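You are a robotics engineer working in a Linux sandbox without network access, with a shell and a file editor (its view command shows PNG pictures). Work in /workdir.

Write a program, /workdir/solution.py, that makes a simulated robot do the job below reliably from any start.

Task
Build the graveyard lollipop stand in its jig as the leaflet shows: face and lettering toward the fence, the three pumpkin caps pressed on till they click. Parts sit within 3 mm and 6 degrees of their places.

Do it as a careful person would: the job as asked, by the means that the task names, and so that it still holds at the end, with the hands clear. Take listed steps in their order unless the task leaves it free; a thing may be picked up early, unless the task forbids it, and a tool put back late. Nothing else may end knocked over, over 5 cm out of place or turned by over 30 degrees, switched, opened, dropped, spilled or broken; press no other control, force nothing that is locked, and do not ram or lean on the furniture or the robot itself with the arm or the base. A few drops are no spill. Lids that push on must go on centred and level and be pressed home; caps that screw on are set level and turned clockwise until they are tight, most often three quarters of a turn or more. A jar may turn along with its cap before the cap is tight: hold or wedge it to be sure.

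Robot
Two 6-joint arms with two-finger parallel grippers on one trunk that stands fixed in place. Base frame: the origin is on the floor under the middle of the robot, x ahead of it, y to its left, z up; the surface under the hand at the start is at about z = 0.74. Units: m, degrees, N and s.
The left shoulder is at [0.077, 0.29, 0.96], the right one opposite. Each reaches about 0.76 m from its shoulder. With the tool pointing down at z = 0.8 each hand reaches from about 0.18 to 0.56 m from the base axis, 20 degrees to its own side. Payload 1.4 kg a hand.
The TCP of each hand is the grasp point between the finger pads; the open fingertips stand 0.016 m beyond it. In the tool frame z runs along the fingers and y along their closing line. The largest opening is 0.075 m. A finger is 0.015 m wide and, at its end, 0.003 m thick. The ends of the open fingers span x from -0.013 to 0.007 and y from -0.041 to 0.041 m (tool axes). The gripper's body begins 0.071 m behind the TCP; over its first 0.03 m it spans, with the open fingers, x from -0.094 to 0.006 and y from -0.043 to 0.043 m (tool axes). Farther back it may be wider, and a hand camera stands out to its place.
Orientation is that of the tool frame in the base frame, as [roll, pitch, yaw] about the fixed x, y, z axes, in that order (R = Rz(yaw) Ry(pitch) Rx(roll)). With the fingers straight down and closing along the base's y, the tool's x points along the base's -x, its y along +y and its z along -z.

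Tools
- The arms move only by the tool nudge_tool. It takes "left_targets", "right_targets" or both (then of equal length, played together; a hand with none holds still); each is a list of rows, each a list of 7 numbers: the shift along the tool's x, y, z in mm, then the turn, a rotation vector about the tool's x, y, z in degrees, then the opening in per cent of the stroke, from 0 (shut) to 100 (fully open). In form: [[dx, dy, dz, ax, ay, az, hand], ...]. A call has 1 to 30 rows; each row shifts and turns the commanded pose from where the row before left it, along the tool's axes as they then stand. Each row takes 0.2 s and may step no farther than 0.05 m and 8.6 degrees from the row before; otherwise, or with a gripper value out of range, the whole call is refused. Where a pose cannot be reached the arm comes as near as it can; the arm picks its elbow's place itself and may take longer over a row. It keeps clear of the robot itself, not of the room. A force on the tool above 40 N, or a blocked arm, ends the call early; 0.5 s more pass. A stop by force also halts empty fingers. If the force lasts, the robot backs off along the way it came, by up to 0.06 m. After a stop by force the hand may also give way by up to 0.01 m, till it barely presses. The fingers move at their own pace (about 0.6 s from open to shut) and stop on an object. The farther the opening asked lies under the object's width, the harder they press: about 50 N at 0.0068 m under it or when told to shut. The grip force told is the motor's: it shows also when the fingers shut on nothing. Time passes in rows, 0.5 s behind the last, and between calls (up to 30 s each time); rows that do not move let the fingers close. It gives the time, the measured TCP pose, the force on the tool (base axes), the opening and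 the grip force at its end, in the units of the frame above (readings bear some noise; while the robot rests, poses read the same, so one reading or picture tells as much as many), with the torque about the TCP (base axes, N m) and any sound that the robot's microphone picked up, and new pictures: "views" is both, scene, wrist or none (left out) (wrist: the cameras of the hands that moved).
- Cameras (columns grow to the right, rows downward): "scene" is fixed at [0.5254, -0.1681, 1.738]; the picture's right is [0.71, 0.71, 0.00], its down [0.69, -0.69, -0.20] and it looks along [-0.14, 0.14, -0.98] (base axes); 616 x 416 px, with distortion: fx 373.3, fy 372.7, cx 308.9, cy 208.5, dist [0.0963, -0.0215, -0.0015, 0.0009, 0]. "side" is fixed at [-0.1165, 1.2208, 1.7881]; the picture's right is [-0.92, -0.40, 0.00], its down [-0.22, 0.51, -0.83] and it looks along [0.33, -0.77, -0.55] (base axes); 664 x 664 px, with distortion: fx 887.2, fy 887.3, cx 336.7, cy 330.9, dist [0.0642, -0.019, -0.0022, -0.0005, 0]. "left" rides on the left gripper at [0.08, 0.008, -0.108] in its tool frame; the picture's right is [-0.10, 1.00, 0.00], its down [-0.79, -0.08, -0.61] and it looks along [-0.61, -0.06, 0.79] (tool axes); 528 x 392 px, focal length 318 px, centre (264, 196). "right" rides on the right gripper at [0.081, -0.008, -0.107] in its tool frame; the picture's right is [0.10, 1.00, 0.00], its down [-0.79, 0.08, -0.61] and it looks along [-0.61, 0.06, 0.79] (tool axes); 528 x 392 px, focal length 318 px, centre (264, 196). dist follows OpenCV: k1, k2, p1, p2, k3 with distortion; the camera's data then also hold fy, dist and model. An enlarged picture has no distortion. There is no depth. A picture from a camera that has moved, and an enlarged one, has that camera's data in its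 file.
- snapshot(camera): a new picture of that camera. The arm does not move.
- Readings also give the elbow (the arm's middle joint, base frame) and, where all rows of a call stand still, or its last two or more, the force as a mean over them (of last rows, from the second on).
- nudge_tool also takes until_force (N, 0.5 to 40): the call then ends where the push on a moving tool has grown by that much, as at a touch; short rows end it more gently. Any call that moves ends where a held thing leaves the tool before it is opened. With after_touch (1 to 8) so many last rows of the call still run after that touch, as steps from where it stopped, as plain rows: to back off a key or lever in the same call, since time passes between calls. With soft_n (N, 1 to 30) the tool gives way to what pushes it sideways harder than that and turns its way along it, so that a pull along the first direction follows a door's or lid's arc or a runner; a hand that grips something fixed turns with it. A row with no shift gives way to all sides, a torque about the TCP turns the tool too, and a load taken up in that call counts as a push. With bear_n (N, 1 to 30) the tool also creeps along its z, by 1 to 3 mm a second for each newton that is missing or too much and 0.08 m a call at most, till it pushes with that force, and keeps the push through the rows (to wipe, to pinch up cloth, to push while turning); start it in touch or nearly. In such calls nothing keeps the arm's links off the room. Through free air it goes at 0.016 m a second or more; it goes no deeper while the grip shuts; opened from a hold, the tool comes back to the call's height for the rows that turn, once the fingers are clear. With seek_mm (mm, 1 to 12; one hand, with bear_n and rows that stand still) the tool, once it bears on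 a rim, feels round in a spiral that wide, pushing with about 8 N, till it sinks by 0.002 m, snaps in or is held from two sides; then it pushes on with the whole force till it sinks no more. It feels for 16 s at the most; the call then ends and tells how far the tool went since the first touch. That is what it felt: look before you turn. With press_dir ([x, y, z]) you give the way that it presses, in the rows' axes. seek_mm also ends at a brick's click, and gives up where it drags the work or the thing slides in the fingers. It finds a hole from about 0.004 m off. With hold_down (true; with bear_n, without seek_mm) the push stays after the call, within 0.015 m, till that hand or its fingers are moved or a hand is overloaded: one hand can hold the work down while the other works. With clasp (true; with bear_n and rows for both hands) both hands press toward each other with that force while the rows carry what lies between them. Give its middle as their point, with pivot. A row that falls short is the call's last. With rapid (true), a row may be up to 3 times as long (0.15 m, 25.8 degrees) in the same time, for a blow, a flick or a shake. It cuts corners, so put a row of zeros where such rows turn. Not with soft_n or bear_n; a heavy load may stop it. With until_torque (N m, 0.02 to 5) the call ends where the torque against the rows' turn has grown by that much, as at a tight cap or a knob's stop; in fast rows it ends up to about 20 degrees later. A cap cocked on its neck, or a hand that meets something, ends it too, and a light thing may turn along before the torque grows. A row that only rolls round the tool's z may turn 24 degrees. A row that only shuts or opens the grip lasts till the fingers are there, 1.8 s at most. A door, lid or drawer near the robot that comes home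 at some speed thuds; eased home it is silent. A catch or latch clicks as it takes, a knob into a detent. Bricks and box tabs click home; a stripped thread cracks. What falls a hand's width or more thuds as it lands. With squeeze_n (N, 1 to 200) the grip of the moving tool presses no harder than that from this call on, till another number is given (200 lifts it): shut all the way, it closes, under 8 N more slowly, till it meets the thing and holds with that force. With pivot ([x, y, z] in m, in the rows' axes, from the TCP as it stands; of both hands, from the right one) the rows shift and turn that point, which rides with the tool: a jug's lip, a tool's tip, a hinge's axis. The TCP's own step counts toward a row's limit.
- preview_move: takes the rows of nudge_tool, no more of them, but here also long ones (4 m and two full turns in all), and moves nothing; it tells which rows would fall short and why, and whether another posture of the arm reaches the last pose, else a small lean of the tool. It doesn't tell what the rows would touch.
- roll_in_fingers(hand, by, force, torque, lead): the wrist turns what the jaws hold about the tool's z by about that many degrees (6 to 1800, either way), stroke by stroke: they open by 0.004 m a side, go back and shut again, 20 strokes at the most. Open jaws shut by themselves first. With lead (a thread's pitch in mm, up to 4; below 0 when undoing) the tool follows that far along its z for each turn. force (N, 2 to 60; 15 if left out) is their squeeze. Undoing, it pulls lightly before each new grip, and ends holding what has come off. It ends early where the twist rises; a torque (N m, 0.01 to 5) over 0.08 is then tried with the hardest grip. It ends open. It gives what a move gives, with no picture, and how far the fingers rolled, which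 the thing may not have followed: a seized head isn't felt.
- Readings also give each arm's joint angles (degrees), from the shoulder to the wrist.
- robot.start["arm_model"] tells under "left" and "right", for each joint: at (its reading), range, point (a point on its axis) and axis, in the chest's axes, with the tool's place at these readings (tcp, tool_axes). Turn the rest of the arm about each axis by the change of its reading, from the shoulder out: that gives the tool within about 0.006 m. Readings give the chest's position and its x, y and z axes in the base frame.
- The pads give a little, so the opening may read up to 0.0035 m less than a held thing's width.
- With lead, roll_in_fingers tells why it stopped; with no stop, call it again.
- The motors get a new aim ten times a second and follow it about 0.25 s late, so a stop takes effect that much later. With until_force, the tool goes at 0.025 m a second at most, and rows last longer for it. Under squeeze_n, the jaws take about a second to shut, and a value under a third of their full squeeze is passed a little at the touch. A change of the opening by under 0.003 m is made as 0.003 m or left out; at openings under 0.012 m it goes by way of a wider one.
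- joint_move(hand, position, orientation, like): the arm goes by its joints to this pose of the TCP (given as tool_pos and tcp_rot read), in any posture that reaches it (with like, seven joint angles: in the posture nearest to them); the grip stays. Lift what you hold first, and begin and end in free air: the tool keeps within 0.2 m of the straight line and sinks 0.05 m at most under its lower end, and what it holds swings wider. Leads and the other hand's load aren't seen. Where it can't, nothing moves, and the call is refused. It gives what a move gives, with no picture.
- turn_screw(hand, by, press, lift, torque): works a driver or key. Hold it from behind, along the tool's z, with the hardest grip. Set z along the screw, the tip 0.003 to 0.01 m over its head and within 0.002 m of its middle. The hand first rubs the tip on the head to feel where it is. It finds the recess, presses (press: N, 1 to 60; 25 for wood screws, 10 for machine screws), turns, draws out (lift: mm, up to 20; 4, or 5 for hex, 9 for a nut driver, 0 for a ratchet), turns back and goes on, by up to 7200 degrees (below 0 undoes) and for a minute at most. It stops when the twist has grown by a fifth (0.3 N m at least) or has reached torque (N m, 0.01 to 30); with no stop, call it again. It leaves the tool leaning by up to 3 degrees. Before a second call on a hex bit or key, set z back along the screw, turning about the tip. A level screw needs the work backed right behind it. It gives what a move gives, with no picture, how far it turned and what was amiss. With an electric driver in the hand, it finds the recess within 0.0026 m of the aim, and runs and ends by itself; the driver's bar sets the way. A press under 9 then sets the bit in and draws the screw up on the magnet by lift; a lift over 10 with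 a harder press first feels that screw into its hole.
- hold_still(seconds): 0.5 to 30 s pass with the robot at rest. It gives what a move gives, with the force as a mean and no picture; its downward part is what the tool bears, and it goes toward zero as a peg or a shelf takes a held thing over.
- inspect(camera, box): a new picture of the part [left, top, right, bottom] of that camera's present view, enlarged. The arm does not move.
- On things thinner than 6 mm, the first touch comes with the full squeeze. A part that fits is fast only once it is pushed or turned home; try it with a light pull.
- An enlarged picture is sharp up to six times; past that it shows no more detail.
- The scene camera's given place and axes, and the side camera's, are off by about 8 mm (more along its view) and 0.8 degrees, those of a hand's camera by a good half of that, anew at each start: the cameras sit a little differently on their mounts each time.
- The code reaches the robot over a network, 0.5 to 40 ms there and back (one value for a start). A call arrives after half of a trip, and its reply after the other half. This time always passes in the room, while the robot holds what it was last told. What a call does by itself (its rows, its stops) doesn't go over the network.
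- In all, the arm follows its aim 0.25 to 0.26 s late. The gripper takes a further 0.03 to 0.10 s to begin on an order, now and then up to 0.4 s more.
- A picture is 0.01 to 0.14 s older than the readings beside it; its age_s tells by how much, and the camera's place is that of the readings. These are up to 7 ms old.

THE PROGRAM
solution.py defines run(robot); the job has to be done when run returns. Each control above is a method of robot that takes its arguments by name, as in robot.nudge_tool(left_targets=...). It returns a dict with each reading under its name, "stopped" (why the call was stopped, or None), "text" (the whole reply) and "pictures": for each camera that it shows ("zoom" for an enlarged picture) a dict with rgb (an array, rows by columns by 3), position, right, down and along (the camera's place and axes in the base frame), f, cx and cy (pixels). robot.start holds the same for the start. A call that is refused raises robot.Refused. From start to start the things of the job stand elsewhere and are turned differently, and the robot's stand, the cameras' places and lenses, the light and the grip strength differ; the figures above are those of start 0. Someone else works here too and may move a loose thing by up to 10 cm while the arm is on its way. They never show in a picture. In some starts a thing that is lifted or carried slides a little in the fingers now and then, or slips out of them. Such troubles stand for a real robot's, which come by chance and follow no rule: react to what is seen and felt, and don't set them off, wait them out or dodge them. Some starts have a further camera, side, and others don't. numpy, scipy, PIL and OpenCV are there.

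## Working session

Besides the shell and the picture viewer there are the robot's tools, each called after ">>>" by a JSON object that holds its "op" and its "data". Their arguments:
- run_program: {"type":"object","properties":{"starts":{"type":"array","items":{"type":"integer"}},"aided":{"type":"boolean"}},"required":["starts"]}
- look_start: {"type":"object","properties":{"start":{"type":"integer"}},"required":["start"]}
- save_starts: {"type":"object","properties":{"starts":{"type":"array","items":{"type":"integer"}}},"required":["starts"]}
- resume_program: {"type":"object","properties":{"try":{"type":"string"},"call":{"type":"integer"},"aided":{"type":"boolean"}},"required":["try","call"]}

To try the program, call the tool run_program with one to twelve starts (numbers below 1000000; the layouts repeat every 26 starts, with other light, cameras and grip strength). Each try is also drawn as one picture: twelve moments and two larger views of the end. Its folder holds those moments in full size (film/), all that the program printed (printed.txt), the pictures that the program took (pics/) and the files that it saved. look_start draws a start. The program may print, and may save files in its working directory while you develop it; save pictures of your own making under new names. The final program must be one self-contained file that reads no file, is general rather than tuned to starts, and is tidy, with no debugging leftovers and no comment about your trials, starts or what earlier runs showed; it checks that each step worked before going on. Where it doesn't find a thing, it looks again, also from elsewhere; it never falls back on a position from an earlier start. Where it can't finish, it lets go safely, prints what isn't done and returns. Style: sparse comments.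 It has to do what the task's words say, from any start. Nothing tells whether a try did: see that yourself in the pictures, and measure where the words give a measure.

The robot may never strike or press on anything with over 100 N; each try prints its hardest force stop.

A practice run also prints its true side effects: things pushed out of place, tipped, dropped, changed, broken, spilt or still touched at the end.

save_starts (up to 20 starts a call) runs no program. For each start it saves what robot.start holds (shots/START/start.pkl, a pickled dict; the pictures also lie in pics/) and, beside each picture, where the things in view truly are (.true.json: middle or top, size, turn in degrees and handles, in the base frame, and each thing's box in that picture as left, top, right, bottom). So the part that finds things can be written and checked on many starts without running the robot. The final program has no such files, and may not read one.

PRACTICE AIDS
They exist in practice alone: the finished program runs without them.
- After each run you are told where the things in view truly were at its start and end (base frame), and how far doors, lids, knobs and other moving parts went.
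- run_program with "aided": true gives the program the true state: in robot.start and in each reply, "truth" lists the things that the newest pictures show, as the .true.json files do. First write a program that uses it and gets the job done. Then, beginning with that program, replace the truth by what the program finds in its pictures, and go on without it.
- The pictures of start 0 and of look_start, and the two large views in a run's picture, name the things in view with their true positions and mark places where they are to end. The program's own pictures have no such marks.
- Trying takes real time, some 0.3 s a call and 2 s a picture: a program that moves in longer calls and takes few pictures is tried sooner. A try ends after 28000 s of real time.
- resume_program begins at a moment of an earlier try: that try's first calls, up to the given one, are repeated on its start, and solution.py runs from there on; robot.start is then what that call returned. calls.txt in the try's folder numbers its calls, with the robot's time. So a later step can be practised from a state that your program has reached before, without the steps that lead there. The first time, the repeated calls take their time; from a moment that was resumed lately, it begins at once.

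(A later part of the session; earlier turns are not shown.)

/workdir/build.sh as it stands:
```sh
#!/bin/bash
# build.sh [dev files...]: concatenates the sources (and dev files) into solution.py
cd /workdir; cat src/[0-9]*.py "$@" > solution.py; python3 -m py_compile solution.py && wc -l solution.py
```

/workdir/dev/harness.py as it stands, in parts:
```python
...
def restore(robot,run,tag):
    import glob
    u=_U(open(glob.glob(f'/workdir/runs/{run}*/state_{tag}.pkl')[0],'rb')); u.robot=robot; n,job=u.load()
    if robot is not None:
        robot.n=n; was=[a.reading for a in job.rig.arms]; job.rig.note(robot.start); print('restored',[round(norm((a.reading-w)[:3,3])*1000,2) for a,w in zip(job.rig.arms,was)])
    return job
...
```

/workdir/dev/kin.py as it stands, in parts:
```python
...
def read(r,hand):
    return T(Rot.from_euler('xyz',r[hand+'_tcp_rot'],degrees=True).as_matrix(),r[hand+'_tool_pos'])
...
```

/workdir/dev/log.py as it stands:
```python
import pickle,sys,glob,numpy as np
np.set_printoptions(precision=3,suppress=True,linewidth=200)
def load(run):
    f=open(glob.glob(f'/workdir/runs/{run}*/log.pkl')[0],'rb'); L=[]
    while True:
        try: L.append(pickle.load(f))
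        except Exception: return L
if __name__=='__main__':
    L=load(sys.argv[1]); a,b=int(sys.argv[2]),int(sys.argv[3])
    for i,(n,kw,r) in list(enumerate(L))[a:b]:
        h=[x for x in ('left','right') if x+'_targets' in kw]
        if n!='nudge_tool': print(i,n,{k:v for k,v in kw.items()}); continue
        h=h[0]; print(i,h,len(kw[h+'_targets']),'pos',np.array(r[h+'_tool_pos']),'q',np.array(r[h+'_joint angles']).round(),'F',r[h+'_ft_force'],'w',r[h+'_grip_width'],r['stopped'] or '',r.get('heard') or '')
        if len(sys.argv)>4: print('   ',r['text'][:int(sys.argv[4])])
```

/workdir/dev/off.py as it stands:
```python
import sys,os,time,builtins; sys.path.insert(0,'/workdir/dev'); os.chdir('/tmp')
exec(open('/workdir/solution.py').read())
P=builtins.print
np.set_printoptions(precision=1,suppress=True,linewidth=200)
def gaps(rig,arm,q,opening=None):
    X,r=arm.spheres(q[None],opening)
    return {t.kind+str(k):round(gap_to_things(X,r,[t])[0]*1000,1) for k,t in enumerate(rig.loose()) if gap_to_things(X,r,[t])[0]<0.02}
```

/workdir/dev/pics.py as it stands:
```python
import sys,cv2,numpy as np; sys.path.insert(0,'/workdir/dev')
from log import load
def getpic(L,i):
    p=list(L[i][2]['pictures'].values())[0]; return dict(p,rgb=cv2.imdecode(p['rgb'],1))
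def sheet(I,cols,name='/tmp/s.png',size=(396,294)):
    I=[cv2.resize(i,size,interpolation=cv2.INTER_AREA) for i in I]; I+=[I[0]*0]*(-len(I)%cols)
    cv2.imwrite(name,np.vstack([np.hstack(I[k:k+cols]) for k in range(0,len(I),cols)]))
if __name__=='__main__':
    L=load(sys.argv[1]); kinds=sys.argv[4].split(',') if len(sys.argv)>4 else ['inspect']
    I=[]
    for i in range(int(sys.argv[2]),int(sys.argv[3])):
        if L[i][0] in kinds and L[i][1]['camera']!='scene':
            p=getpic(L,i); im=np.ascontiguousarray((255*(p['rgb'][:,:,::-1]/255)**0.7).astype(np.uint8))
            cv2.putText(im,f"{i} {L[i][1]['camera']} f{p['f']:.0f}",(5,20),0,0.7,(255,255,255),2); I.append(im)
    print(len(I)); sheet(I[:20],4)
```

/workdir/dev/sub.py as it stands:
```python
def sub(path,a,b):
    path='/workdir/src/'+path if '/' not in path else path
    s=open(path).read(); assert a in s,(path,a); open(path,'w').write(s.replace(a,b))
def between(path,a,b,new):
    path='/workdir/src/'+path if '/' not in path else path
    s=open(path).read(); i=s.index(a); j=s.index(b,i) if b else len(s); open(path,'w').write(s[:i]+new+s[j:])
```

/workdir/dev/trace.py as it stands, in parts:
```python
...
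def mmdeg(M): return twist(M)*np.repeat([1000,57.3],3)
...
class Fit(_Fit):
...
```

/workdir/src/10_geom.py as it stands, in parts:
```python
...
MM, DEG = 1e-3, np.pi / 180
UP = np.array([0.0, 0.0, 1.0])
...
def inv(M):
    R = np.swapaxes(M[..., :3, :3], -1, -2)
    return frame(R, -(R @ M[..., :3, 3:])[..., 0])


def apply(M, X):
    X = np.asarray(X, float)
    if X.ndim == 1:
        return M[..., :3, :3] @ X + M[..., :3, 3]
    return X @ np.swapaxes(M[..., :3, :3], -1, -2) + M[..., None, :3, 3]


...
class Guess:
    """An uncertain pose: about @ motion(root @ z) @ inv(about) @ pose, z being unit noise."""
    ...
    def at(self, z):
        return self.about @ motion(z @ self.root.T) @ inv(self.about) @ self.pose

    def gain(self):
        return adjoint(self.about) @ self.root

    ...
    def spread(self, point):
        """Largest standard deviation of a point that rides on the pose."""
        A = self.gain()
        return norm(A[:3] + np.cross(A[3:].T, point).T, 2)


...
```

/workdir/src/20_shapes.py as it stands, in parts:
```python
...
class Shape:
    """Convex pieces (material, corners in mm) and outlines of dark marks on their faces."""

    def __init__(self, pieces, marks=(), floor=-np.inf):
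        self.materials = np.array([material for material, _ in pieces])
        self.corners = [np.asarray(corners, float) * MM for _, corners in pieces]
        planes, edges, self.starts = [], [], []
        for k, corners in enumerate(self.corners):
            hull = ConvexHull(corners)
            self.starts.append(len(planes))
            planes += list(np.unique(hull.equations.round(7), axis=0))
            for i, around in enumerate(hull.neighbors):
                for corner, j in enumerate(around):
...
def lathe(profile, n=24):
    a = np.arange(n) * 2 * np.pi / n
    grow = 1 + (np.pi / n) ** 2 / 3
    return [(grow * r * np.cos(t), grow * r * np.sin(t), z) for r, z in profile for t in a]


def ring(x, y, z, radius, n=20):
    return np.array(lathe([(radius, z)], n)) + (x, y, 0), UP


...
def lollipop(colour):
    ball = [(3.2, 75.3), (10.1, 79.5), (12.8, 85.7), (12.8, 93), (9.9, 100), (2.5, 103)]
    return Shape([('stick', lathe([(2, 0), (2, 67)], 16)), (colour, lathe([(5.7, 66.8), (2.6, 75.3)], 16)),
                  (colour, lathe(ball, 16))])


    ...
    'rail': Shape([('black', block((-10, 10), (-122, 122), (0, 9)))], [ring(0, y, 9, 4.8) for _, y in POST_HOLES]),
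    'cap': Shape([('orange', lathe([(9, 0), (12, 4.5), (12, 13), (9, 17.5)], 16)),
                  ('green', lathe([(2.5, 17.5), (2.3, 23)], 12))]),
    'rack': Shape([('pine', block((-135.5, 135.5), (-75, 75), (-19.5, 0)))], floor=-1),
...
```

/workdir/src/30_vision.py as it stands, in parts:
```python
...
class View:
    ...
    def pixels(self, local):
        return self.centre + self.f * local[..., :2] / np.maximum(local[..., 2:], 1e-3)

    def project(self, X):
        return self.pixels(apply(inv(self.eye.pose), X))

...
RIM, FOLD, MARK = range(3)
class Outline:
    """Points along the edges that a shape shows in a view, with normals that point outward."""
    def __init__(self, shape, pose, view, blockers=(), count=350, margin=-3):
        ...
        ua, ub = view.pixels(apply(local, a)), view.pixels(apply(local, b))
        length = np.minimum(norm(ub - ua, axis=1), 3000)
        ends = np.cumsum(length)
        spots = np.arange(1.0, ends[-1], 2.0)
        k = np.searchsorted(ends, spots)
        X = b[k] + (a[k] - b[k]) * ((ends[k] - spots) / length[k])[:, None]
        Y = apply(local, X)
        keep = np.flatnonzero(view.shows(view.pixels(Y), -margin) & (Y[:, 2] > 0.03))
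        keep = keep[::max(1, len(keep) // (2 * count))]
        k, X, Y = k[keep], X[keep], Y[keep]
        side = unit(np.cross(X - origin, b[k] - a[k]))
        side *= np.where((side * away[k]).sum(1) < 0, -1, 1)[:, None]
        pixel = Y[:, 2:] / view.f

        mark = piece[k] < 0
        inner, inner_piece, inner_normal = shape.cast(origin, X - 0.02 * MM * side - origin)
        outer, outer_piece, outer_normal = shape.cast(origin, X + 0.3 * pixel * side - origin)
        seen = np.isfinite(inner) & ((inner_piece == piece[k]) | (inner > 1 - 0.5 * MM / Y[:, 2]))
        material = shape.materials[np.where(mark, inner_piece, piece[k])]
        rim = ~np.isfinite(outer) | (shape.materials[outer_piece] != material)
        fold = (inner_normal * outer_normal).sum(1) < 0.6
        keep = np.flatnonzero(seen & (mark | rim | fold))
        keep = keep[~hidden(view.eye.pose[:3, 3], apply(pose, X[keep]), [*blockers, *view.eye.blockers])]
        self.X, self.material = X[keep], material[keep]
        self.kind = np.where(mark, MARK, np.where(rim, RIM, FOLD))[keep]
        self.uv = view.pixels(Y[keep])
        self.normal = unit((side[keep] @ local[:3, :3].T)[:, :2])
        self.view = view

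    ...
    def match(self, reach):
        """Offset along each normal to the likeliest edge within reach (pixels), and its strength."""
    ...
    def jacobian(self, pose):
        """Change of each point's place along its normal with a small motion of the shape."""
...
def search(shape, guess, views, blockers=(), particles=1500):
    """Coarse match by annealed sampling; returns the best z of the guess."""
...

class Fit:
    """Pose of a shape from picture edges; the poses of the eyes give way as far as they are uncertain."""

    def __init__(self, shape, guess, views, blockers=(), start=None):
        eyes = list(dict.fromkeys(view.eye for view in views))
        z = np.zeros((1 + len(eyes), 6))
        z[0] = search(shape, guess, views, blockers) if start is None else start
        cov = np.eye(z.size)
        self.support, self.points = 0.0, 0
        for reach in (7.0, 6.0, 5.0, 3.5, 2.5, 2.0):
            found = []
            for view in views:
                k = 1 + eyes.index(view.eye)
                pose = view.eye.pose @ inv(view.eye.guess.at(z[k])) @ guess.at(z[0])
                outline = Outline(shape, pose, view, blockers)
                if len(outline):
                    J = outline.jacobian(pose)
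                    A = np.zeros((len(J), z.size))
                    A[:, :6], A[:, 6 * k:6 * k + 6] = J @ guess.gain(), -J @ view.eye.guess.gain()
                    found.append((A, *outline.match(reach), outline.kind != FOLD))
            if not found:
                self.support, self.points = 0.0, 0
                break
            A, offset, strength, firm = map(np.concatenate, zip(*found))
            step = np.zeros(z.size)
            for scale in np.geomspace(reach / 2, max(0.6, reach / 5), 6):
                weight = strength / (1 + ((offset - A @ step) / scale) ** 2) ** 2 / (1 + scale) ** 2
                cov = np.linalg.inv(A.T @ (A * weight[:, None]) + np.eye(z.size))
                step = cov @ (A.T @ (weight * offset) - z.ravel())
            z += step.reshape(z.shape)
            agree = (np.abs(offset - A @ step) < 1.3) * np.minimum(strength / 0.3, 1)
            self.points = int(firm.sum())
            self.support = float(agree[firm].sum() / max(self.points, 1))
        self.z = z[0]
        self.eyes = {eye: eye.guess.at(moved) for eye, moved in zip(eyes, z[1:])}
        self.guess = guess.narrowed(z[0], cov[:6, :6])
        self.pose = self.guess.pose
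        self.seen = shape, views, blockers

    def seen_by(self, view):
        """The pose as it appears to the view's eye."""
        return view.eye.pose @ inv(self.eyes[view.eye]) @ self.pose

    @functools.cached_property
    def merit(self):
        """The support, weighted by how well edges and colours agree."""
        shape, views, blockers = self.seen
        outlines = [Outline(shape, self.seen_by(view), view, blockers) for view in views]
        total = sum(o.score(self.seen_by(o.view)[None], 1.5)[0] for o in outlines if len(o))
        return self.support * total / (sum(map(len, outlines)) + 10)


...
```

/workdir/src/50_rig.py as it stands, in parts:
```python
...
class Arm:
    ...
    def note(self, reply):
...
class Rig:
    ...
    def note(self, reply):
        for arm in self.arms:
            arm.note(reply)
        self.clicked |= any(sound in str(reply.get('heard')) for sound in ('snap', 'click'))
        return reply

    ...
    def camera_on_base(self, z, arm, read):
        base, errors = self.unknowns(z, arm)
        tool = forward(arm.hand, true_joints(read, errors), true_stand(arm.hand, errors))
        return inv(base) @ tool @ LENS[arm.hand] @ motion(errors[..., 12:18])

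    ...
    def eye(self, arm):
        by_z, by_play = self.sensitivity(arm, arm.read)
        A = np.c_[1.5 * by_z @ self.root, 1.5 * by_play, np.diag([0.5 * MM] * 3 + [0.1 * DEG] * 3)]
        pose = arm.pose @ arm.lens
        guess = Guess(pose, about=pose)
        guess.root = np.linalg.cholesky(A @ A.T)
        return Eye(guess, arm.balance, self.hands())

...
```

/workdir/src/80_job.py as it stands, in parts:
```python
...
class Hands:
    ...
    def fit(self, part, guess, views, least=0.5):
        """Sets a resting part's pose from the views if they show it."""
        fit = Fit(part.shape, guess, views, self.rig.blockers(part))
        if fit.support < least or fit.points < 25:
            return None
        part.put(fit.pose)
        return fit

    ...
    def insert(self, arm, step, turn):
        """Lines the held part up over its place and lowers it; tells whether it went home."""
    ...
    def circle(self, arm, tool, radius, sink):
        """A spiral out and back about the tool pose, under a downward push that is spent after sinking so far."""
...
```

```bash
cd /workdir && cat > dev/rep.py <<'EOF'
exec(open('/workdir/dev/off.py').read())
from log import load
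from pics import getpic, sheet
_quiet[0]=1
def sync(job,L,i):
    """readings as of call i"""
    j=i
    while 'left_tool_pos' not in L[j][2]: j-=1
    job.rig.note(L[j][2])
def views_at(job,L,i,zoom=True):
    """snapshot i and the inspect that follows"""
    assert L[i][0]=='snapshot',L[i][0]
    sync(job,L,i); arm=[a for a in job.rig.arms if a.hand==L[i][1]['camera']][0]
    v=View(getpic(L,i),job.rig.eye(arm)); V=[v]
    if zoom and L[i+1][0]=='inspect': V.append(View(getpic(L,i+1),v.eye))
    return arm,V
def snaps(L,a,b): return [i for i in range(a,min(b,len(L))) if L[i][0]=='snapshot' and L[i][1]['camera']!='scene']
def show_fit(fit,views=None,crop=True):
    shape,V,bl=fit.seen; I=[]
    for v in views or V:
        pose=fit.seen_by(v); uv=v.project(apply(pose,np.vstack(shape.corners))); c=(uv.max(0)+uv.min(0))/2; h=max((uv.max(0)-uv.min(0))/(1.33,1))*0.65+4
        k=392/(2*h); M=np.array([[k,0,264-k*(c[0]-.5)],[0,k,196-k*(c[1]-.5)]])
        im=cv2.warpAffine(np.ascontiguousarray((255*(v.raw[:,:,::-1]/255)**0.7).astype(np.uint8)),M,(528,392),flags=cv2.INTER_CUBIC)
        o=Outline(shape,pose,v,bl,200)
        for p,kk in zip(o.uv,o.kind):
            p=M@np.r_[p-.5,1]; cv2.circle(im,(int(p[0]*16),int(p[1]*16)),16,[(255,255,0),(255,0,255),(0,255,255)][kk],-1,cv2.LINE_AA,4)
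        I.append(im)
    return I
EOF
grep -n "examine cap\|pick .* cap\|STEP 1[345]" runs/030_start{1,2,4,6,8}/trace.txt runs/027_start0/trace.txt | cut -c1-110 | head -90
```

```text
runs/030_start1/trace.txt:505: STEP 13 cap
runs/030_start1/trace.txt:508:  [1384] examine cap [-122.  309.    1.] tilt 0
runs/030_start1/trace.txt:515:  [1393] pick right cap w24 play 14 tilt 12 at [-1.  0. 16.]
runs/030_start1/trace.txt:540: STEP 14 cap
runs/030_start1/trace.txt:543:  [1456] examine cap [  8. 309.   1.] tilt 0
runs/030_start1/trace.txt:550:  [1465] pick left cap w24 play 14 tilt 5 at [-2.  0.  6.]
runs/030_start1/trace.txt:563:  [1504] examine cap [-252.  170.  -19.] tilt 0
runs/030_start1/trace.txt:570:  [1513] pick left cap w24 play 14 tilt 4 at [-2.  0.  6.]
runs/030_start1/trace.txt:582:  [1548] examine cap [-245.  191.  -15.] tilt 145
runs/030_start1/trace.txt:589:  [1557] pick left cap w24 play 14 tilt 4 at [-2.  0.  6.]
runs/030_start1/trace.txt:823:  [1928] examine cap [-64. 303.   1.] tilt 0
runs/030_start1/trace.txt:830:  [1936] pick right cap w24 play 14 tilt 32 at [-1. -1. 15.]
runs/030_start1/trace.txt:994: STEP 15 cap
runs/030_start1/trace.txt:1037:  [2266] examine cap [-25. -15.   9.] tilt 0
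runs/030_start1/trace.txt:1044:  [2275] pick right cap w24 play 15 tilt 28 at [-6.  1.  8.]
runs/030_start1/trace.txt:1057:  [2314] examine cap [-227.  127.  -19.] tilt 0
runs/030_start1/trace.txt:1064:  [2323] pick left cap w24 play 14 tilt 4 at [-2.  0.  6.]
runs/030_start1/trace.txt:1356:  [2771] examine cap [-269.  162.  -19.] tilt 0
runs/030_start1/trace.txt:1363:  [2780] pick right cap w24 play 14 tilt 4 at [-2.  0.  6.]
runs/030_start1/trace.txt:1376:  [2820] examine cap [-229.  129.  -15.] tilt 145
runs/030_start1/trace.txt:1383:  [2830] pick left cap w24 play 14 tilt 4 at [-3.  0.  6.]
runs/030_start1/trace.txt:1390:  [2846] examine cap [-230.  130.  -19.] tilt 0
runs/030_start1/trace.txt:1397:  [2855] pick right cap w24 play 25 tilt 0 at [ 1. -1.  6.]
runs/030_start1/trace.txt:1412:  [2892] examine cap [-257.  183.  -19.] tilt 0
runs/030_start1/trace.txt:1419:  [2901] pick left cap w24 play 14 tilt 2 at [-0.  0. 16.]
runs/030_start1/trace.txt:1430:  [2938] examine cap [-245.  250.  -19.] tilt 0
runs/030_start1/trace.txt:1437:  [2948] pick left cap w24 play 14 tilt 1 at [ 0.  0. 16.]
runs/030_start1/trace.txt:1448:  [2985] examine cap [-245.  250.  -19.] tilt 0
runs/030_start1/trace.txt:1455:  [2995] pick left cap w24 play 14 tilt 1 at [ 0.  0. 16.]
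runs/030_start1/trace.txt:1461:  [3008] examine cap [-278.  189.  -19.] tilt 0
runs/030_start1/trace.txt:1468:  [3016] pick left cap w24 play 25 tilt 2 at [-3.  2.  7.]
runs/030_start2/trace.txt:641: STEP 13 cap
runs/030_start2/trace.txt:644:  [1649] examine cap [-122.  309.    0.] tilt 0
runs/030_start2/trace.txt:651:  [1658] pick left cap w24 play 14 tilt 45 at [ 1. -0.  5.]
runs/030_start2/trace.txt:658:  [1670] examine cap [-124.  309.    0.] tilt 0
runs/030_start2/trace.txt:668:  [1687] examine cap [  6. 310.   1.] tilt 0
runs/030_start2/trace.txt:675:  [1696] pick left cap w24 play 30 tilt 0 at [-2.  1.  7.]
runs/030_start2/trace.txt:700:  [1752] examine cap [-220.   12.  -19.] tilt 0
runs/030_start2/trace.txt:707:  [1761] pick left cap w24 play 14 tilt 5 at [-3.  0.  6.]
runs/030_start2/trace.txt:715:  [1778] examine cap [-220.   12.  -19.] tilt 0
runs/030_start2/trace.txt:722:  [1786] pick right cap w24 play 14 tilt 2 at [ 0.  0. 12.]
runs/030_start2/trace.txt:831: STEP 14 cap
runs/030_start2/trace.txt:835:  [1973] examine cap [-57. 309.   0.] tilt 0
runs/030_start2/trace.txt:842:  [1982] pick left cap w24 play 14 tilt 27 at [-1.  0.  5.]
runs/030_start2/trace.txt:873:  [2030] examine cap [-131.  315.    1.] tilt 0
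runs/030_start2/trace.txt:880:  [2039] pick left cap w24 play 14 tilt 32 at [ 0. -0. 12.]
runs/030_start2/trace.txt:918:  [2109] examine cap [-224.   85.  -19.] tilt 0
runs/030_start2/trace.txt:925:  [2117] pick left cap w24 play 28 tilt 0 at [ 0. -1.  6.]
runs/030_start2/trace.txt:932:  [2133] examine cap [-224.   85.  -19.] tilt 0
runs/030_start2/trace.txt:939:  [2141] pick right cap w24 play 23 tilt 0 at [-3. -1.  8.]
runs/030_start2/trace.txt:952:  [2177] examine cap [-245.  -64.  -15.] tilt 145
runs/030_start2/trace.txt:959:  [2186] pick left cap w24 play 14 tilt 15 at [-3.  0.  6.]
runs/030_start2/trace.txt:966:  [2202] examine cap [-241.  -62.  -19.] tilt 0
runs/030_start2/trace.txt:973:  [2211] pick right cap w24 play 14 tilt 11 at [-0.  0. 16.]
runs/030_start2/trace.txt:1119:  [2431] examine cap [-214.  123.  -19.] tilt 0
runs/030_start2/trace.txt:1137:  [2455] examine cap [-228.  129.  -19.] tilt 0
runs/030_start2/trace.txt:1144:  [2463] pick left cap w24 play 30 tilt 0 at [1. 0. 6.]
runs/030_start2/trace.txt:1151:  [2476] examine cap [-220.  134.  -19.] tilt 0
runs/030_start2/trace.txt:1164:  [2496] examine cap [-226.  126.  -19.] tilt 0
runs/030_start2/trace.txt:1171:  [2504] pick right cap w24 play 14 tilt 26 at [-4. -1.  8.]
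runs/030_start2/trace.txt:1183:  [2523] examine cap [-227.  128.  -19.] tilt 0
runs/030_start2/trace.txt:1190:  [2531] pick left cap w24 play 14 tilt 16 at [-2. -1.  6.]
runs/030_start2/trace.txt:1202:  [2547] examine cap [-225.  126.  -19.] tilt 0
runs/030_start2/trace.txt:1209:  [2556] pick left cap w24 play 14 tilt 17 at [-1.  0.  5.]
runs/030_start4/trace.txt:696: STEP 13 cap
runs/030_start4/trace.txt:699:  [1747] examine cap [  8. 309.   0.] tilt 0
runs/030_start4/trace.txt:706:  [1757] pick left cap w24 play 14 tilt 25 at [-1.  0.  5.]
runs/030_start4/trace.txt:718:  [1793] examine cap [-246.  130.  -15.] tilt 145
runs/030_start4/trace.txt:725:  [1803] pick left cap w24 play 14 tilt 5 at [-2.  0.  6.]
runs/030_start4/trace.txt:738:  [1839] examine cap [-57. 307.   0.] tilt 0
runs/030_start4/trace.txt:745:  [1849] pick left cap w24 play 14 tilt 51 at [-3.  0. 15.]
runs/030_start4/trace.txt:876: STEP 14 cap
runs/030_start4/trace.txt:879:  [2108] examine cap [-122.  308.    1.] tilt 0
runs/030_start4/trace.txt:886:  [2118] pick left cap w24 play 14 tilt 10 at [-0.  1. 16.]
runs/030_start4/trace.txt:900:  [2158] examine cap [-287.  157.  -10.] tilt 1
runs/030_start4/trace.txt:907:  [2169] pick right cap w24 play 14 tilt 21 at [ 2. -0.  4.]
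runs/030_start4/trace.txt:941:  [2242] examine cap [-287.  155.  -19.] tilt 0
runs/030_start4/trace.txt:948:  [2251] pick left cap w24 play 27 tilt 0 at [-0. -1.  6.]
runs/030_start4/trace.txt:961:  [2293] examine cap [-259.   56.  -15.] tilt 145
runs/030_start4/trace.txt:968:  [2302] pick left cap w24 play 14 tilt 9 at [-2.  1.  6.]
runs/030_start4/trace.txt:1221:  [2725] examine cap [-222.   51.  -19.] tilt 0
runs/030_start4/trace.txt:1228:  [2736] pick left cap w24 play 14 tilt 5 at [-3.  0.  6.]
runs/030_start4/trace.txt:1306:  [2857] examine cap [-102.  -39.  -19.] tilt 0
runs/030_start4/trace.txt:1313:  [2866] pick right cap w24 play 19 tilt 54 at [-3.  2.  6.]
runs/030_start4/trace.txt:1443:  [3053] examine cap [-39.   3.   9.] tilt 0
runs/030_start4/trace.txt:1526:  [3144] examine cap [-39.   3.   9.] tilt 0
runs/030_start6/trace.txt:562: STEP 13 cap
runs/030_start6/trace.txt:565:  [1546] examine cap [-21. 313.   1.] tilt 0
runs/030_start6/trace.txt:572:  [1556] pick left cap w24 play 14 tilt 40 at [ 0.  0. 12.]
runs/030_start6/trace.txt:597: STEP 14 cap
```

```bash
cd /workdir && cat > dev/c1.py <<'EOF'
exec(open('/workdir/dev/rep.py').read())
L=load('030_start2'); job=restore(None,'030_start2',13); rig=job.rig
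caps=[p for p in job.survey.parts if p.kind=='cap']
S=snaps(L,1649,1702); P(S)
def cap(r0=9,z1=3.5,r=11.6,z2=13.5,r1=9.2,z3=17,rs=2.3,rs2=2.0,zs=23):
    return Shape([('orange', lathe([(r0, 0), (r, z1), (r, z2), (r1, z3)], 16)),('green', lathe([(rs, z3), (rs2, zs)], 12))])
I=[]
for ids,k in ((S[:3],0),(S[5:8],2)):
    V=[views_at(job,L,i)[1] for i in ids]
    V=[v[-1] for v in V]
    part=sorted(caps,key=lambda c:c.pose[0,3])[k]
    f=Fit(cap(),Guess(part.pose,(3,3,1),(.3,.3,.3)),V)
    P(f.support,f.pose[:3,3]*1000,f.z); I+=show_fit(f)
sheet(I,3,size=(528,392))
EOF
python3 dev/c1.py
```

```text
[1652, 1657, 1661, 1673, 1678, 1691, 1695, 1700]
0.5135916471481323 [413.216 222.093 760.622] [-1.332 -0.172  1.216  0.292 -0.001  0.054]
0.4863634407520294 [543.59  231.933 761.095] [-1.127  3.035  1.595  0.171  0.405 -0.035]
```

View /tmp/s.png

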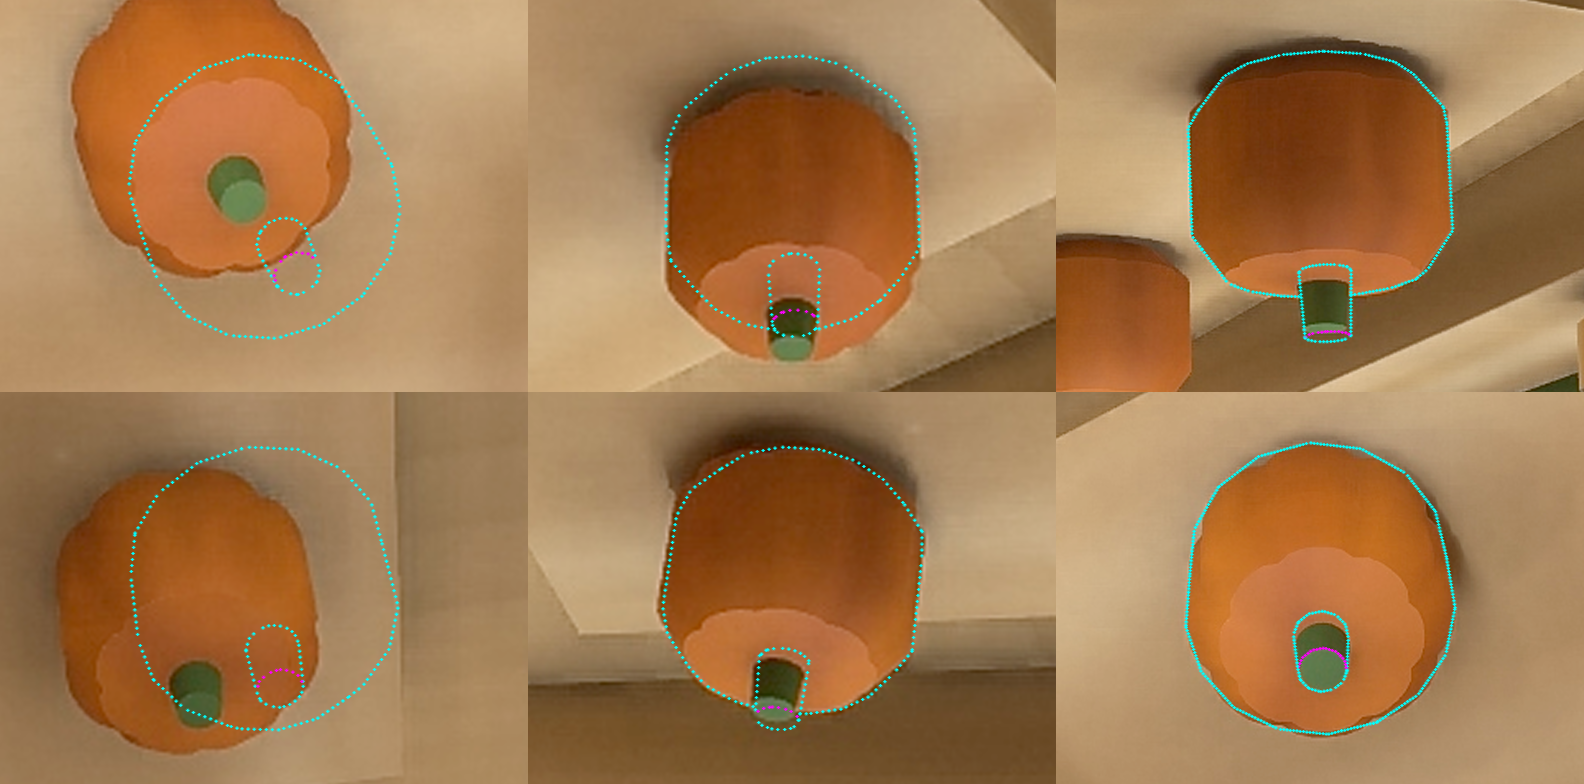

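```bash
cd /workdir && cat dev/sub.py && python3 - <<'EOF'
import sys; sys.path.insert(0,'dev')
from sub import *
sub('src/20_shapes.py','''    """Convex pieces (material, corners in mm) and outlines of dark marks on their faces."""

    def __init__(self, pieces, marks=(), floor=-np.inf):
''','''    """Convex pieces (material, corners in mm), outlines of dark marks on their faces, and how rough a likeness it is."""

    def __init__(self, pieces, marks=(), floor=-np.inf, rough=0.15):
        self.rough = rough * MM
''')
sub('src/20_shapes.py','''                  (colour, lathe(ball, 16))])''','''                  (colour, lathe(ball, 16))], rough=0.25)''')
sub('src/20_shapes.py','''    'cap': Shape([('orange', lathe([(9, 0), (12, 4.5), (12, 13), (9, 17.5)], 16)),
                  ('green', lathe([(2.5, 17.5), (2.3, 23)], 12))]),''','''    'cap': Shape([('orange', lathe([(9.1, 0), (11.7, 3.3), (11.7, 13.7), (9.1, 17)], 16)),
                  ('green', lathe([(2.3, 17), (1.9, 23)], 12))], [(ring(0, 0, 0, 4.2)[0][::-1], -UP)], rough=0.35),''')
sub('src/30_vision.py','''        self.uv = view.pixels(Y[keep])
''','''        self.uv = view.pixels(Y[keep])
        self.sharpness = 1 / pixel[keep, 0]
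''')
sub('src/30_vision.py','''        keep = keep[::max(1, len(keep) // (2 * count))]
''','''        stride = max(1, len(keep) // (2 * count))
        keep, self.spacing = keep[::stride], 2.0 * stride
''')
between('src/30_vision.py','class Fit:','        self.z = z[0]\n','''class Fit:
    """Pose of a shape from picture edges.

    The poses of the eyes give way as far as they are uncertain, and each may see the shape a little swollen or shrunk.
    """

    def __init__(self, shape, guess, views, blockers=(), start=None):
        eyes = list(dict.fromkeys(view.eye for view in views))
        z = np.zeros((1 + len(eyes), 7))
        z[0, :6] = search(shape, guess, views, blockers) if start is None else start
        cov = np.eye(z.size)
        self.support, self.points, self.weakest = 0.0, 0, 0.0
        for reach in (7.0, 6.0, 5.0, 3.5, 2.5, 2.0):
            found = []
            for view in views:
                k = 1 + eyes.index(view.eye)
                pose = view.eye.pose @ inv(view.eye.guess.at(z[k, :6])) @ guess.at(z[0, :6])
                outline = Outline(shape, pose, view, blockers)
                if len(outline):
                    J, rough = outline.jacobian(pose), shape.rough * outline.sharpness
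                    A = np.zeros((len(J), *z.shape))
                    A[:, 0, :6], A[:, k, :6], A[:, k, 6] = J @ guess.gain(), -J @ view.eye.guess.gain(), rough
                    offset, strength = outline.match(reach + rough.mean())
                    alike = np.maximum(0.006 * outline.sharpness / outline.spacing, 1)
                    found.append((A.reshape(len(J), -1), offset - rough * z[k, 6], strength, rough, alike,
                                  np.where(outline.kind == FOLD, 0, k)))
            if not found:
                self.support, self.points, self.weakest = 0.0, 0, 0.0
                break
            A, offset, strength, rough, alike, seer = map(np.concatenate, zip(*found))
            step = np.zeros(z.size)
            for scale in np.geomspace(reach / 2, max(0.6, reach / 5), 6):
                weight = strength / (1 + (offset - A @ step) ** 2 / (scale ** 2 + rough ** 2)) ** 2
                weight /= (1 + scale) ** 2 + alike * rough ** 2
                cov = np.linalg.inv(A.T @ (A * weight[:, None]) + np.eye(z.size))
                step = cov @ (A.T @ (weight * offset) - z.ravel())
            z += step.reshape(z.shape)
            agree = (np.abs(offset - A @ step) < np.hypot(1.3, rough)) * np.minimum(strength / 0.3, 1)
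            agreeing, points = np.bincount(seer, agree, len(z))[1:], np.bincount(seer, None, len(z))[1:]
            self.points = int(points.sum())
            self.support = agreeing.sum() / max(self.points, 1)
            self.weakest = ((agreeing + 30 * self.support) / (points + 30)).min()
        z = z[:, :6]
''')
EOF
sed -n '/^class Fit/,/def seen_by/p' src/30_vision.py | tail -12; ./build.sh dev/trace.py dev/harness.py; sed -i 's/f=Fit(cap(),/f=Fit(SHAPES["cap"],/; s/P(f.support,/P(f.support,f.weakest,/' dev/c1.py; python3 dev/c1.py
```

```text
def sub(path,a,b):
    path='/workdir/src/'+path if '/' not in path else path
    s=open(path).read(); assert a in s,(path,a); open(path,'w').write(s.replace(a,b))
def between(path,a,b,new):
    path='/workdir/src/'+path if '/' not in path else path
    s=open(path).read(); i=s.index(a); j=s.index(b,i) if b else len(s); open(path,'w').write(s[:i]+new+s[j:])
            agreeing, points = np.bincount(seer, agree, len(z))[1:], np.bincount(seer, None, len(z))[1:]
            self.points = int(points.sum())
            self.support = agreeing.sum() / max(self.points, 1)
            self.weakest = ((agreeing + 30 * self.support) / (points + 30)).min()
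        z = z[:, :6]
        self.z = z[0]
        self.eyes = {eye: eye.guess.at(moved) for eye, moved in zip(eyes, z[1:])}
        self.guess = guess.narrowed(z[0], cov[:6, :6])
        self.pose = self.guess.pose
        self.seen = shape, views, blockers

    def seen_by(self, view):
2667 solution.py
[1652, 1657, 1661, 1673, 1678, 1691, 1695, 1700]
0.6247991452219024 0.19830888537679964 [416.034 224.74  760.353] [-0.392  0.711  0.947  0.107  0.004 -0.004]
0.6609671775175712 0.2671792789984225 [543.944 230.843 760.181] [-1.009  2.672  0.681  0.023  0.075  0.001]
```

View /tmp/s.png

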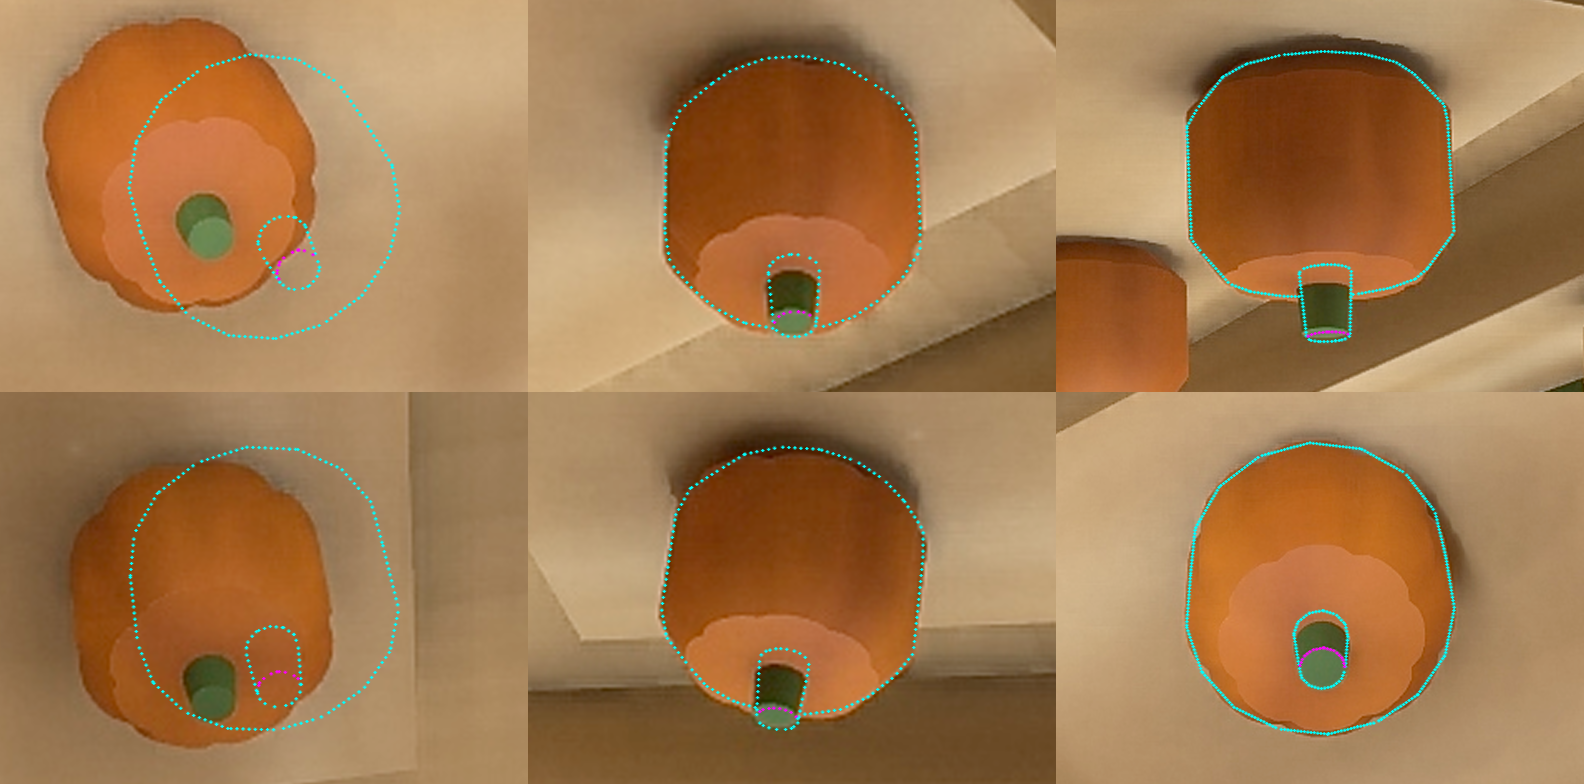

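```bash
cd /workdir && cat > dev/c2.py <<'EOF'
exec(open('/workdir/dev/rep.py').read())
run=sys.argv[1]; L=load(run); job=restore(None,run,int(sys.argv[2])); rig=job.rig
tray=job.survey.holders['tray']
for a in rig.arms: P(a.hand,'err',a.errors[:6].round(2),(a.errors[6:12]*100).round(0),a.errors[12:15]*1000,a.errors[15:18]/DEG,a.errors[18:21]*1000,a.errors[21:]/DEG)
P('cal postures'); 
for arm,read,back,wh in rig.sightings:
    if arm.hand==sys.argv[5]: P('  ',read.round(), mmdeg(back@rig.camera_on_base(rig.z,arm,read)))
for i in snaps(L,int(sys.argv[3]),int(sys.argv[4])):
    arm,V=views_at(job,L,i); e=V[0].eye; sd=e.guess.spread(tray.pose[:3,3]); e.guess=Guess(e.pose)
    f=Fit(tray.shape,Guess(tray.pose,(5,5,4),(1,1,1)),V[:1])
    P(i,arm.hand,arm.read.round(),'sd',round(sd*1000,1),'sup',round(f.support,2),f.points,mmdeg(inv(tray.pose)@f.pose),'F',arm.force, 'age',V[0].picture.get('age_s'))
EOF
python3 dev/c2.py 030_start2 13 1649 1702 left
```

```text
left err [-0.81  0.75 -2.14  7.48  0.15  1.68] [ 0.  2.  0. -4.  0.  0.] [-6.405 -5.831  7.388] [-0.009 -0.238 -0.011] [ 0.194  0.917 -2.335] [0.599 0.035 0.   ]
right err [-0.54  0.44 -0.81  4.35 -1.32 -3.13] [ 0.  2.  1. 25.  0.  0.] [ 2.052 -1.966  7.935] [-0.255 -0.117 -0.255] [ 0.074 -0.957 -0.745] [-0.334 -0.105  0.   ]
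cal postures
   [  14.   44.   78.   31.   55. -100.] [-7.964  0.395 -3.177  0.035 -0.05  -0.319]
   [ 64.  58.  40.  72. 122.  80.] [-0.091  0.141 -1.118  0.162  0.513  0.175]
   [29. 43. 71. 39. 64. 48.] [-3.484 -0.911 -1.772 -0.194  0.258 -0.34 ]
   [ 41.  26. 114. -12.  98. -88.] [-3.383 -0.088 -0.447  0.333 -0.395 -0.486]
   [ 33.  22. 112.   6.  74.  36.] [-6.294 -0.482 -0.678 -0.109  0.33  -0.055]
   [ 21.  61.  37.  66.  61. -55.] [ 1.642  0.53   0.27  -0.043 -0.162  0.324]
   [ 15.  61.  42.  64.  52. -61.] [ 0.685  0.512  0.109 -0.124 -0.108  0.276]
   [ 29.  61.  33.  67.  74. -41.] [ 1.988  0.099  0.844 -0.002 -0.183  0.269]
   [ 28.  58.  41.  61.  72. -33.] [ 0.271 -0.127  1.206 -0.073 -0.209  0.162]
   [ 51.  53.  48.  57. 105.  93.] [-1.351  0.929  0.29  -0.23   0.548 -0.016]
   [ 61.  48.  63.  53. 128.  32.] [-1.951 -0.629 -3.289  0.519  0.018  0.053]
   [ 44.  28. 102.   7.  91.  96.] [-4.986 -0.298  0.578 -0.431  0.289 -0.198]
1652 left [ 21.  15. 118.  27.  91. -67.] sd 2.5 sup 0.92 236 [-8.839  5.535 -1.103  0.095  0.36   0.381] F [-1.1 -0.2  0.3] age 0.039
1657 left [ 25.  16. 116.  35. 115.  80.] sd 2.7 sup 0.75 272 [-0.727  4.567  0.779  0.507  0.457  0.106] F [-0.2  0.6  0.3] age 0.025
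1661 left [ 30.  10. 144.  -7. 127.  51.] sd 3.3 sup 0.84 282 [0.973 1.652 0.765 0.694 0.218 0.425] F [-0.9  0.   0.4] age 0.032
1673 left [ -3.  12. 127.  21.  76.  53.] sd 3.0 sup 0.93 300 [0.74  5.026 2.462 0.142 0.02  0.329] F [-0.3  0.2 -0.4] age 0.035
1678 left [ -2.  29.  99.  51.  60. -96.] sd 2.5 sup 0.9 283 [-11.885   5.111   0.73   -0.233   0.593   0.316] F [-0.4 -0.1  0.1] age 0.035
1691 left [11. 49. 63. 51. 95.  8.] sd 1.8 sup 0.95 456 [-0.732  2.808 -1.08   0.238  0.249 -0.037] F [-0.2  1.1 -1.1] age 0.047
1695 left [ 22.  44.  74.  53. 121. 103.] sd 2.1 sup 0.68 309 [-1.904  8.017  1.92   0.515  0.421  0.349] F [-0.2  0.3 -0.4] age 0.029
1700 left [ 14.  53.  62.  59.  89. -99.] sd 1.8 sup 0.86 265 [-5.37   8.585 -0.482  0.303  0.488  0.102] F [-0.4 -0.2  0.5] age 0.02
```

```bash
cd /workdir && ls runs/023_start2 runs/028_start2 | head -40 | tr '\n' ' '; cat dev/sv.py; cat > dev/c3.py <<'EOF'
exec(open('/workdir/dev/rep.py').read())
import glob
for d in sorted(glob.glob('/workdir/runs/*/state_w.pkl')):
    run=d.split('/')[-2]
    try: job=restore(None,run,'w')
    except Exception as e: P(run,repr(e)[:80]); continue
    rig=job.rig
    for a in rig.arms:
        R=np.array([mmdeg(back@rig.camera_on_base(rig.z,arm,read)) for arm,read,back,wh in rig.sightings if arm is a])
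        P(run,a.hand[0],a.errors[:6],(a.errors[7:10]*100).round(0),a.errors[12:15]*1000,a.errors[15:18]/DEG,'rms',np.sqrt((R[:,:3]**2).sum(1).mean()).round(1),np.sqrt((R[:,3:]**2).sum(1).mean()).round(2))
EOF
python3 dev/c3.py
```

```text
runs/023_start2: bal.pkl cal.pkl calls.txt film film.png log.pkl pics printed.txt scene.pkl solution.py trace.txt  runs/028_start2: calls.txt edges.pkl film film.png fit_028_yellow.jpg fit_029_yellow.jpg fit_030_yellow.jpg fit_031_yellow.jpg fit_032_yellow.jpg fit_033_yellow.jpg fit_034_yellow.jpg fit_035_yellow.jpg fit_038_pegged.jpg fit_039_pegged.jpg fit_040_pegged.jpg fit_043_pegged.jpg fit_046_pegged.jpg log.pkl pics printed.txt solution.py state_0.pkl state_w.pkl survey_0094.jpg survey_0100.jpg survey_0148.jpg exec(open('/workdir/dev/lib.py').read())
LAY=pickle.load(open('/workdir/dev/layouts.pkl','rb')); SV=[0,1,2,3,4,5,6,7,8,10,11,13,14]
def rundir(s): return _g.glob(f'/workdir/runs/02[23]_start{s}')[0]
def scene(s):
    pic,m,bal,fb,arms=pickle.load(open(rundir(s)+'/scene.pkl','rb')); base=pickle.load(open(rundir(s)+'/bal.pkl','rb'))[1]
    bl=[]
    for h,q,w in arms:
        a=Arm(h); a.read=q; a.width=w; bl+=a.blockers()
    eye=Eye(Guess(camera_pose(pic),8,0.8),bal,bl); eye.guess=Guess(base@inv(fb)@camera_pose(pic),(3,3,8),0.6)
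    wide,v=View(pic,eye),View(m,eye); f=sight(eye,SHAPES['base'],base,[v])
    D=base@inv(shift(*LAY[s]['base'][:2,3],BASE_Z)); truth=[Thing(k,D@M) for k,M in map(truepose,LAY[s]['truth'])]
    return wide,v,base,truth,f
def surveyed(s,show=False):
    w,v,b,T,f=scene(s); rig=Rig(Fake(s)); rig.first_base=b; rig.base=Thing('base',b); rig.things+=[rig.base]+surroundings(b)
    parts=[Thing(st.kind) for st in leaflet_steps()]
    S=Survey(rig,parts,v.eye.pose,v.eye.balance); sc={}; S.trace=lambda p,x:sc.__setitem__(p,x.merit if x else 0)
    S.update(v,parts); return rig,S,parts,T,v,sc
025_start0 l [-0.446  0.066 -0.111  1.281  1.159 -3.503] [ 2.  2. 15.] [-2.842 -3.902  0.28 ] [-0.001 -0.053  0.153] rms 1.1 0.2
025_start0 r [ 0.121 -0.294  0.413 -0.963 -1.11   3.463] [ 3.  3. 21.] [ 0.388  5.135 -4.085] [-0.295 -0.016  0.071] rms 1.0 0.16
027_start0 l [-0.379 -0.189 -0.118  1.375  1.163 -3.429] [ 3.  2. 18.] [-3.128 -3.87   0.659] [ 0.033 -0.065  0.152] rms 1.0 0.18
027_start0 r [ 0.15  -0.152  0.263 -1.025 -1.088  3.537] [ 2.  7. 28.] [-0.149  5.12  -4.173] [-0.314  0.052  0.144] rms 1.0 0.17
027_start3 l [-1.304 -0.062  0.191  0.302 -0.6   -0.36 ] [1. 2. 4.] [3.175 5.69  3.832] [ 0.129 -0.217 -0.26 ] rms 0.8 0.15
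027_start3 r [ 1.745 -0.129 -0.505 -2.519  2.063  1.725] [ 3.  4. 28.] [-2.832 -1.228  1.978] [0.012 0.186 0.292] rms 0.5 0.14
028_start1 l [ 0.561  0.11   0.189  0.044  0.607 -3.324] [2. 0. 5.] [-1.524 -2.657  1.275] [-0.153  0.034  0.172] rms 0.9 0.15
028_start1 r [ 0.011  0.122 -0.224  1.174  0.934 -1.968] [ 0.  7. 27.] [-0.628 -8.22  -8.424] [-0.048  0.126  0.077] rms 0.7 0.12
028_start2 l [-0.818  0.283 -1.977  7.997  0.044  1.896] [  5. -10. -16.] [-5.866 -7.041  8.315] [-0.064 -0.174  0.014] rms 4.1 0.47
028_start2 r [-0.389  0.819 -1.116  4.444 -1.418 -2.99 ] [ 1. -1. 21.] [ 1.815 -1.836  7.818] [-0.214 -0.133 -0.255] rms 2.7 0.32
028_start3 l [-1.302 -0.06   0.204  0.293 -0.536 -0.339] [2. 2. 7.] [3.259 5.568 3.738] [ 0.109 -0.238 -0.28 ] rms 0.7 0.12
028_start3 r [ 1.742 -0.119 -0.564 -2.443  2.075  1.734] [ 3.  4. 29.] [-2.879 -1.472  2.109] [0.032 0.2   0.304] rms 0.6 0.14
028_start4 l [ 0.976 -0.009  0.343 -1.715  0.216 -0.438] [2. 2. 4.] [-1.879  3.989  0.59 ] [ 0.302 -0.065  0.032] rms 0.7 0.13
028_start4 r [-0.856  0.145 -0.271  2.924  1.541 -2.02 ] [ 1. -4. 10.] [-2.424 -4.754  4.079] [ 0.195 -0.088 -0.041] rms 2.2 0.37
028_start6 l [-0.201 -0.06   0.436  0.627 -0.088 -0.002] [ 2.  2. 17.] [-3.306  1.76  -2.968] [ 0.233 -0.542 -0.307] rms 0.6 0.1
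028_start6 r [ 0.471 -0.083 -0.096  0.27   0.748 -3.392] [ 2.  3. 16.] [-6.618 -0.442 -6.936] [-0.155 -0.541 -0.283] rms 0.9 0.17
028_start7 l [-0.01  -0.321  0.004 -0.359 -1.322  1.045] [3. 2. 9.] [ 0.127  1.863 11.684] [-0.258  0.132  0.079] rms 0.7 0.15
028_start7 r [-1.12   0.297 -0.173  1.782 -1.991  3.664] [ 1.  2. 12.] [-1.109  2.576 -0.591] [ 0.008 -0.406 -0.175] rms 0.9 0.15
029_start3 l [-1.302 -0.06   0.204  0.293 -0.536 -0.339] [2. 2. 7.] [3.259 5.568 3.738] [ 0.109 -0.238 -0.28 ] rms 0.7 0.12
029_start3 r [ 1.742 -0.119 -0.564 -2.443  2.075  1.734] [ 3.  4. 29.] [-2.879 -1.472  2.109] [0.032 0.2   0.304] rms 0.6 0.14
030_start1 l [ 0.535  0.208  0.119  0.068  0.601 -3.349] [2. 2. 5.] [-1.499 -2.399  1.155] [-0.154  0.05   0.185] rms 0.8 0.16
030_start1 r [ 0.041  0.078 -0.209  1.136  0.94  -1.923] [ 1.  6. 28.] [-0.686 -7.972 -8.307] [-0.055  0.158  0.105] rms 0.8 0.13
030_start2 l [-0.81   0.747 -2.142  7.475  0.149  1.677] [ 2.  0. -4.] [-6.405 -5.831  7.388] [-0.009 -0.238 -0.011] rms 4.0 0.47
030_start2 r [-0.538  0.437 -0.811  4.353 -1.317 -3.134] [ 2.  1. 25.] [ 2.052 -1.966  7.935] [-0.255 -0.117 -0.255] rms 1.9 0.24
030_start4 l [ 1.004  0.049  0.412 -1.792  0.227 -0.447] [2. 2. 2.] [-1.864  3.984  0.906] [ 0.295 -0.087  0.014] rms 0.6 0.13
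030_start4 r [-0.842  0.171 -0.354  3.012  1.538 -2.049] [ 1. -5. 16.] [-2.351 -4.864  4.163] [ 0.199 -0.092 -0.047] rms 2.1 0.37
030_start6 l [-0.161 -0.057  0.402  0.603 -0.089 -0.02 ] [ 2.  2. 21.] [-3.182  1.791 -2.801] [ 0.236 -0.536 -0.306] rms 0.6 0.12
030_start6 r [ 0.475 -0.168 -0.095  0.31   0.775 -3.353] [ 2.  4. 12.] [-6.632 -0.345 -7.156] [-0.158 -0.539 -0.279] rms 0.9 0.16
030_start7 l [ 0.007 -0.341 -0.03  -0.25  -1.328  1.081] [2. 1. 5.] [ 0.182  1.886 11.766] [-0.252  0.115  0.063] rms 0.6 0.13
030_start7 r [-1.12   0.318 -0.227  1.83  -1.978  3.619] [ 2.  1. 19.] [-0.976  2.228 -0.51 ] [-0.003 -0.434 -0.202] rms 1.2 0.21
030_start8 l [-0.221 -0.025  0.449  1.089  0.57  -1.16 ] [2. 1. 5.] [1.745 1.292 2.166] [ 0.336 -0.15  -0.141] rms 0.6 0.13
030_start8 r [-0.029 -0.196  0.382 -0.108 -1.422  0.792] [1. 2. 3.] [1.785 1.038 1.079] [ 0.013 -0.014 -0.052] rms 0.5 0.1
```

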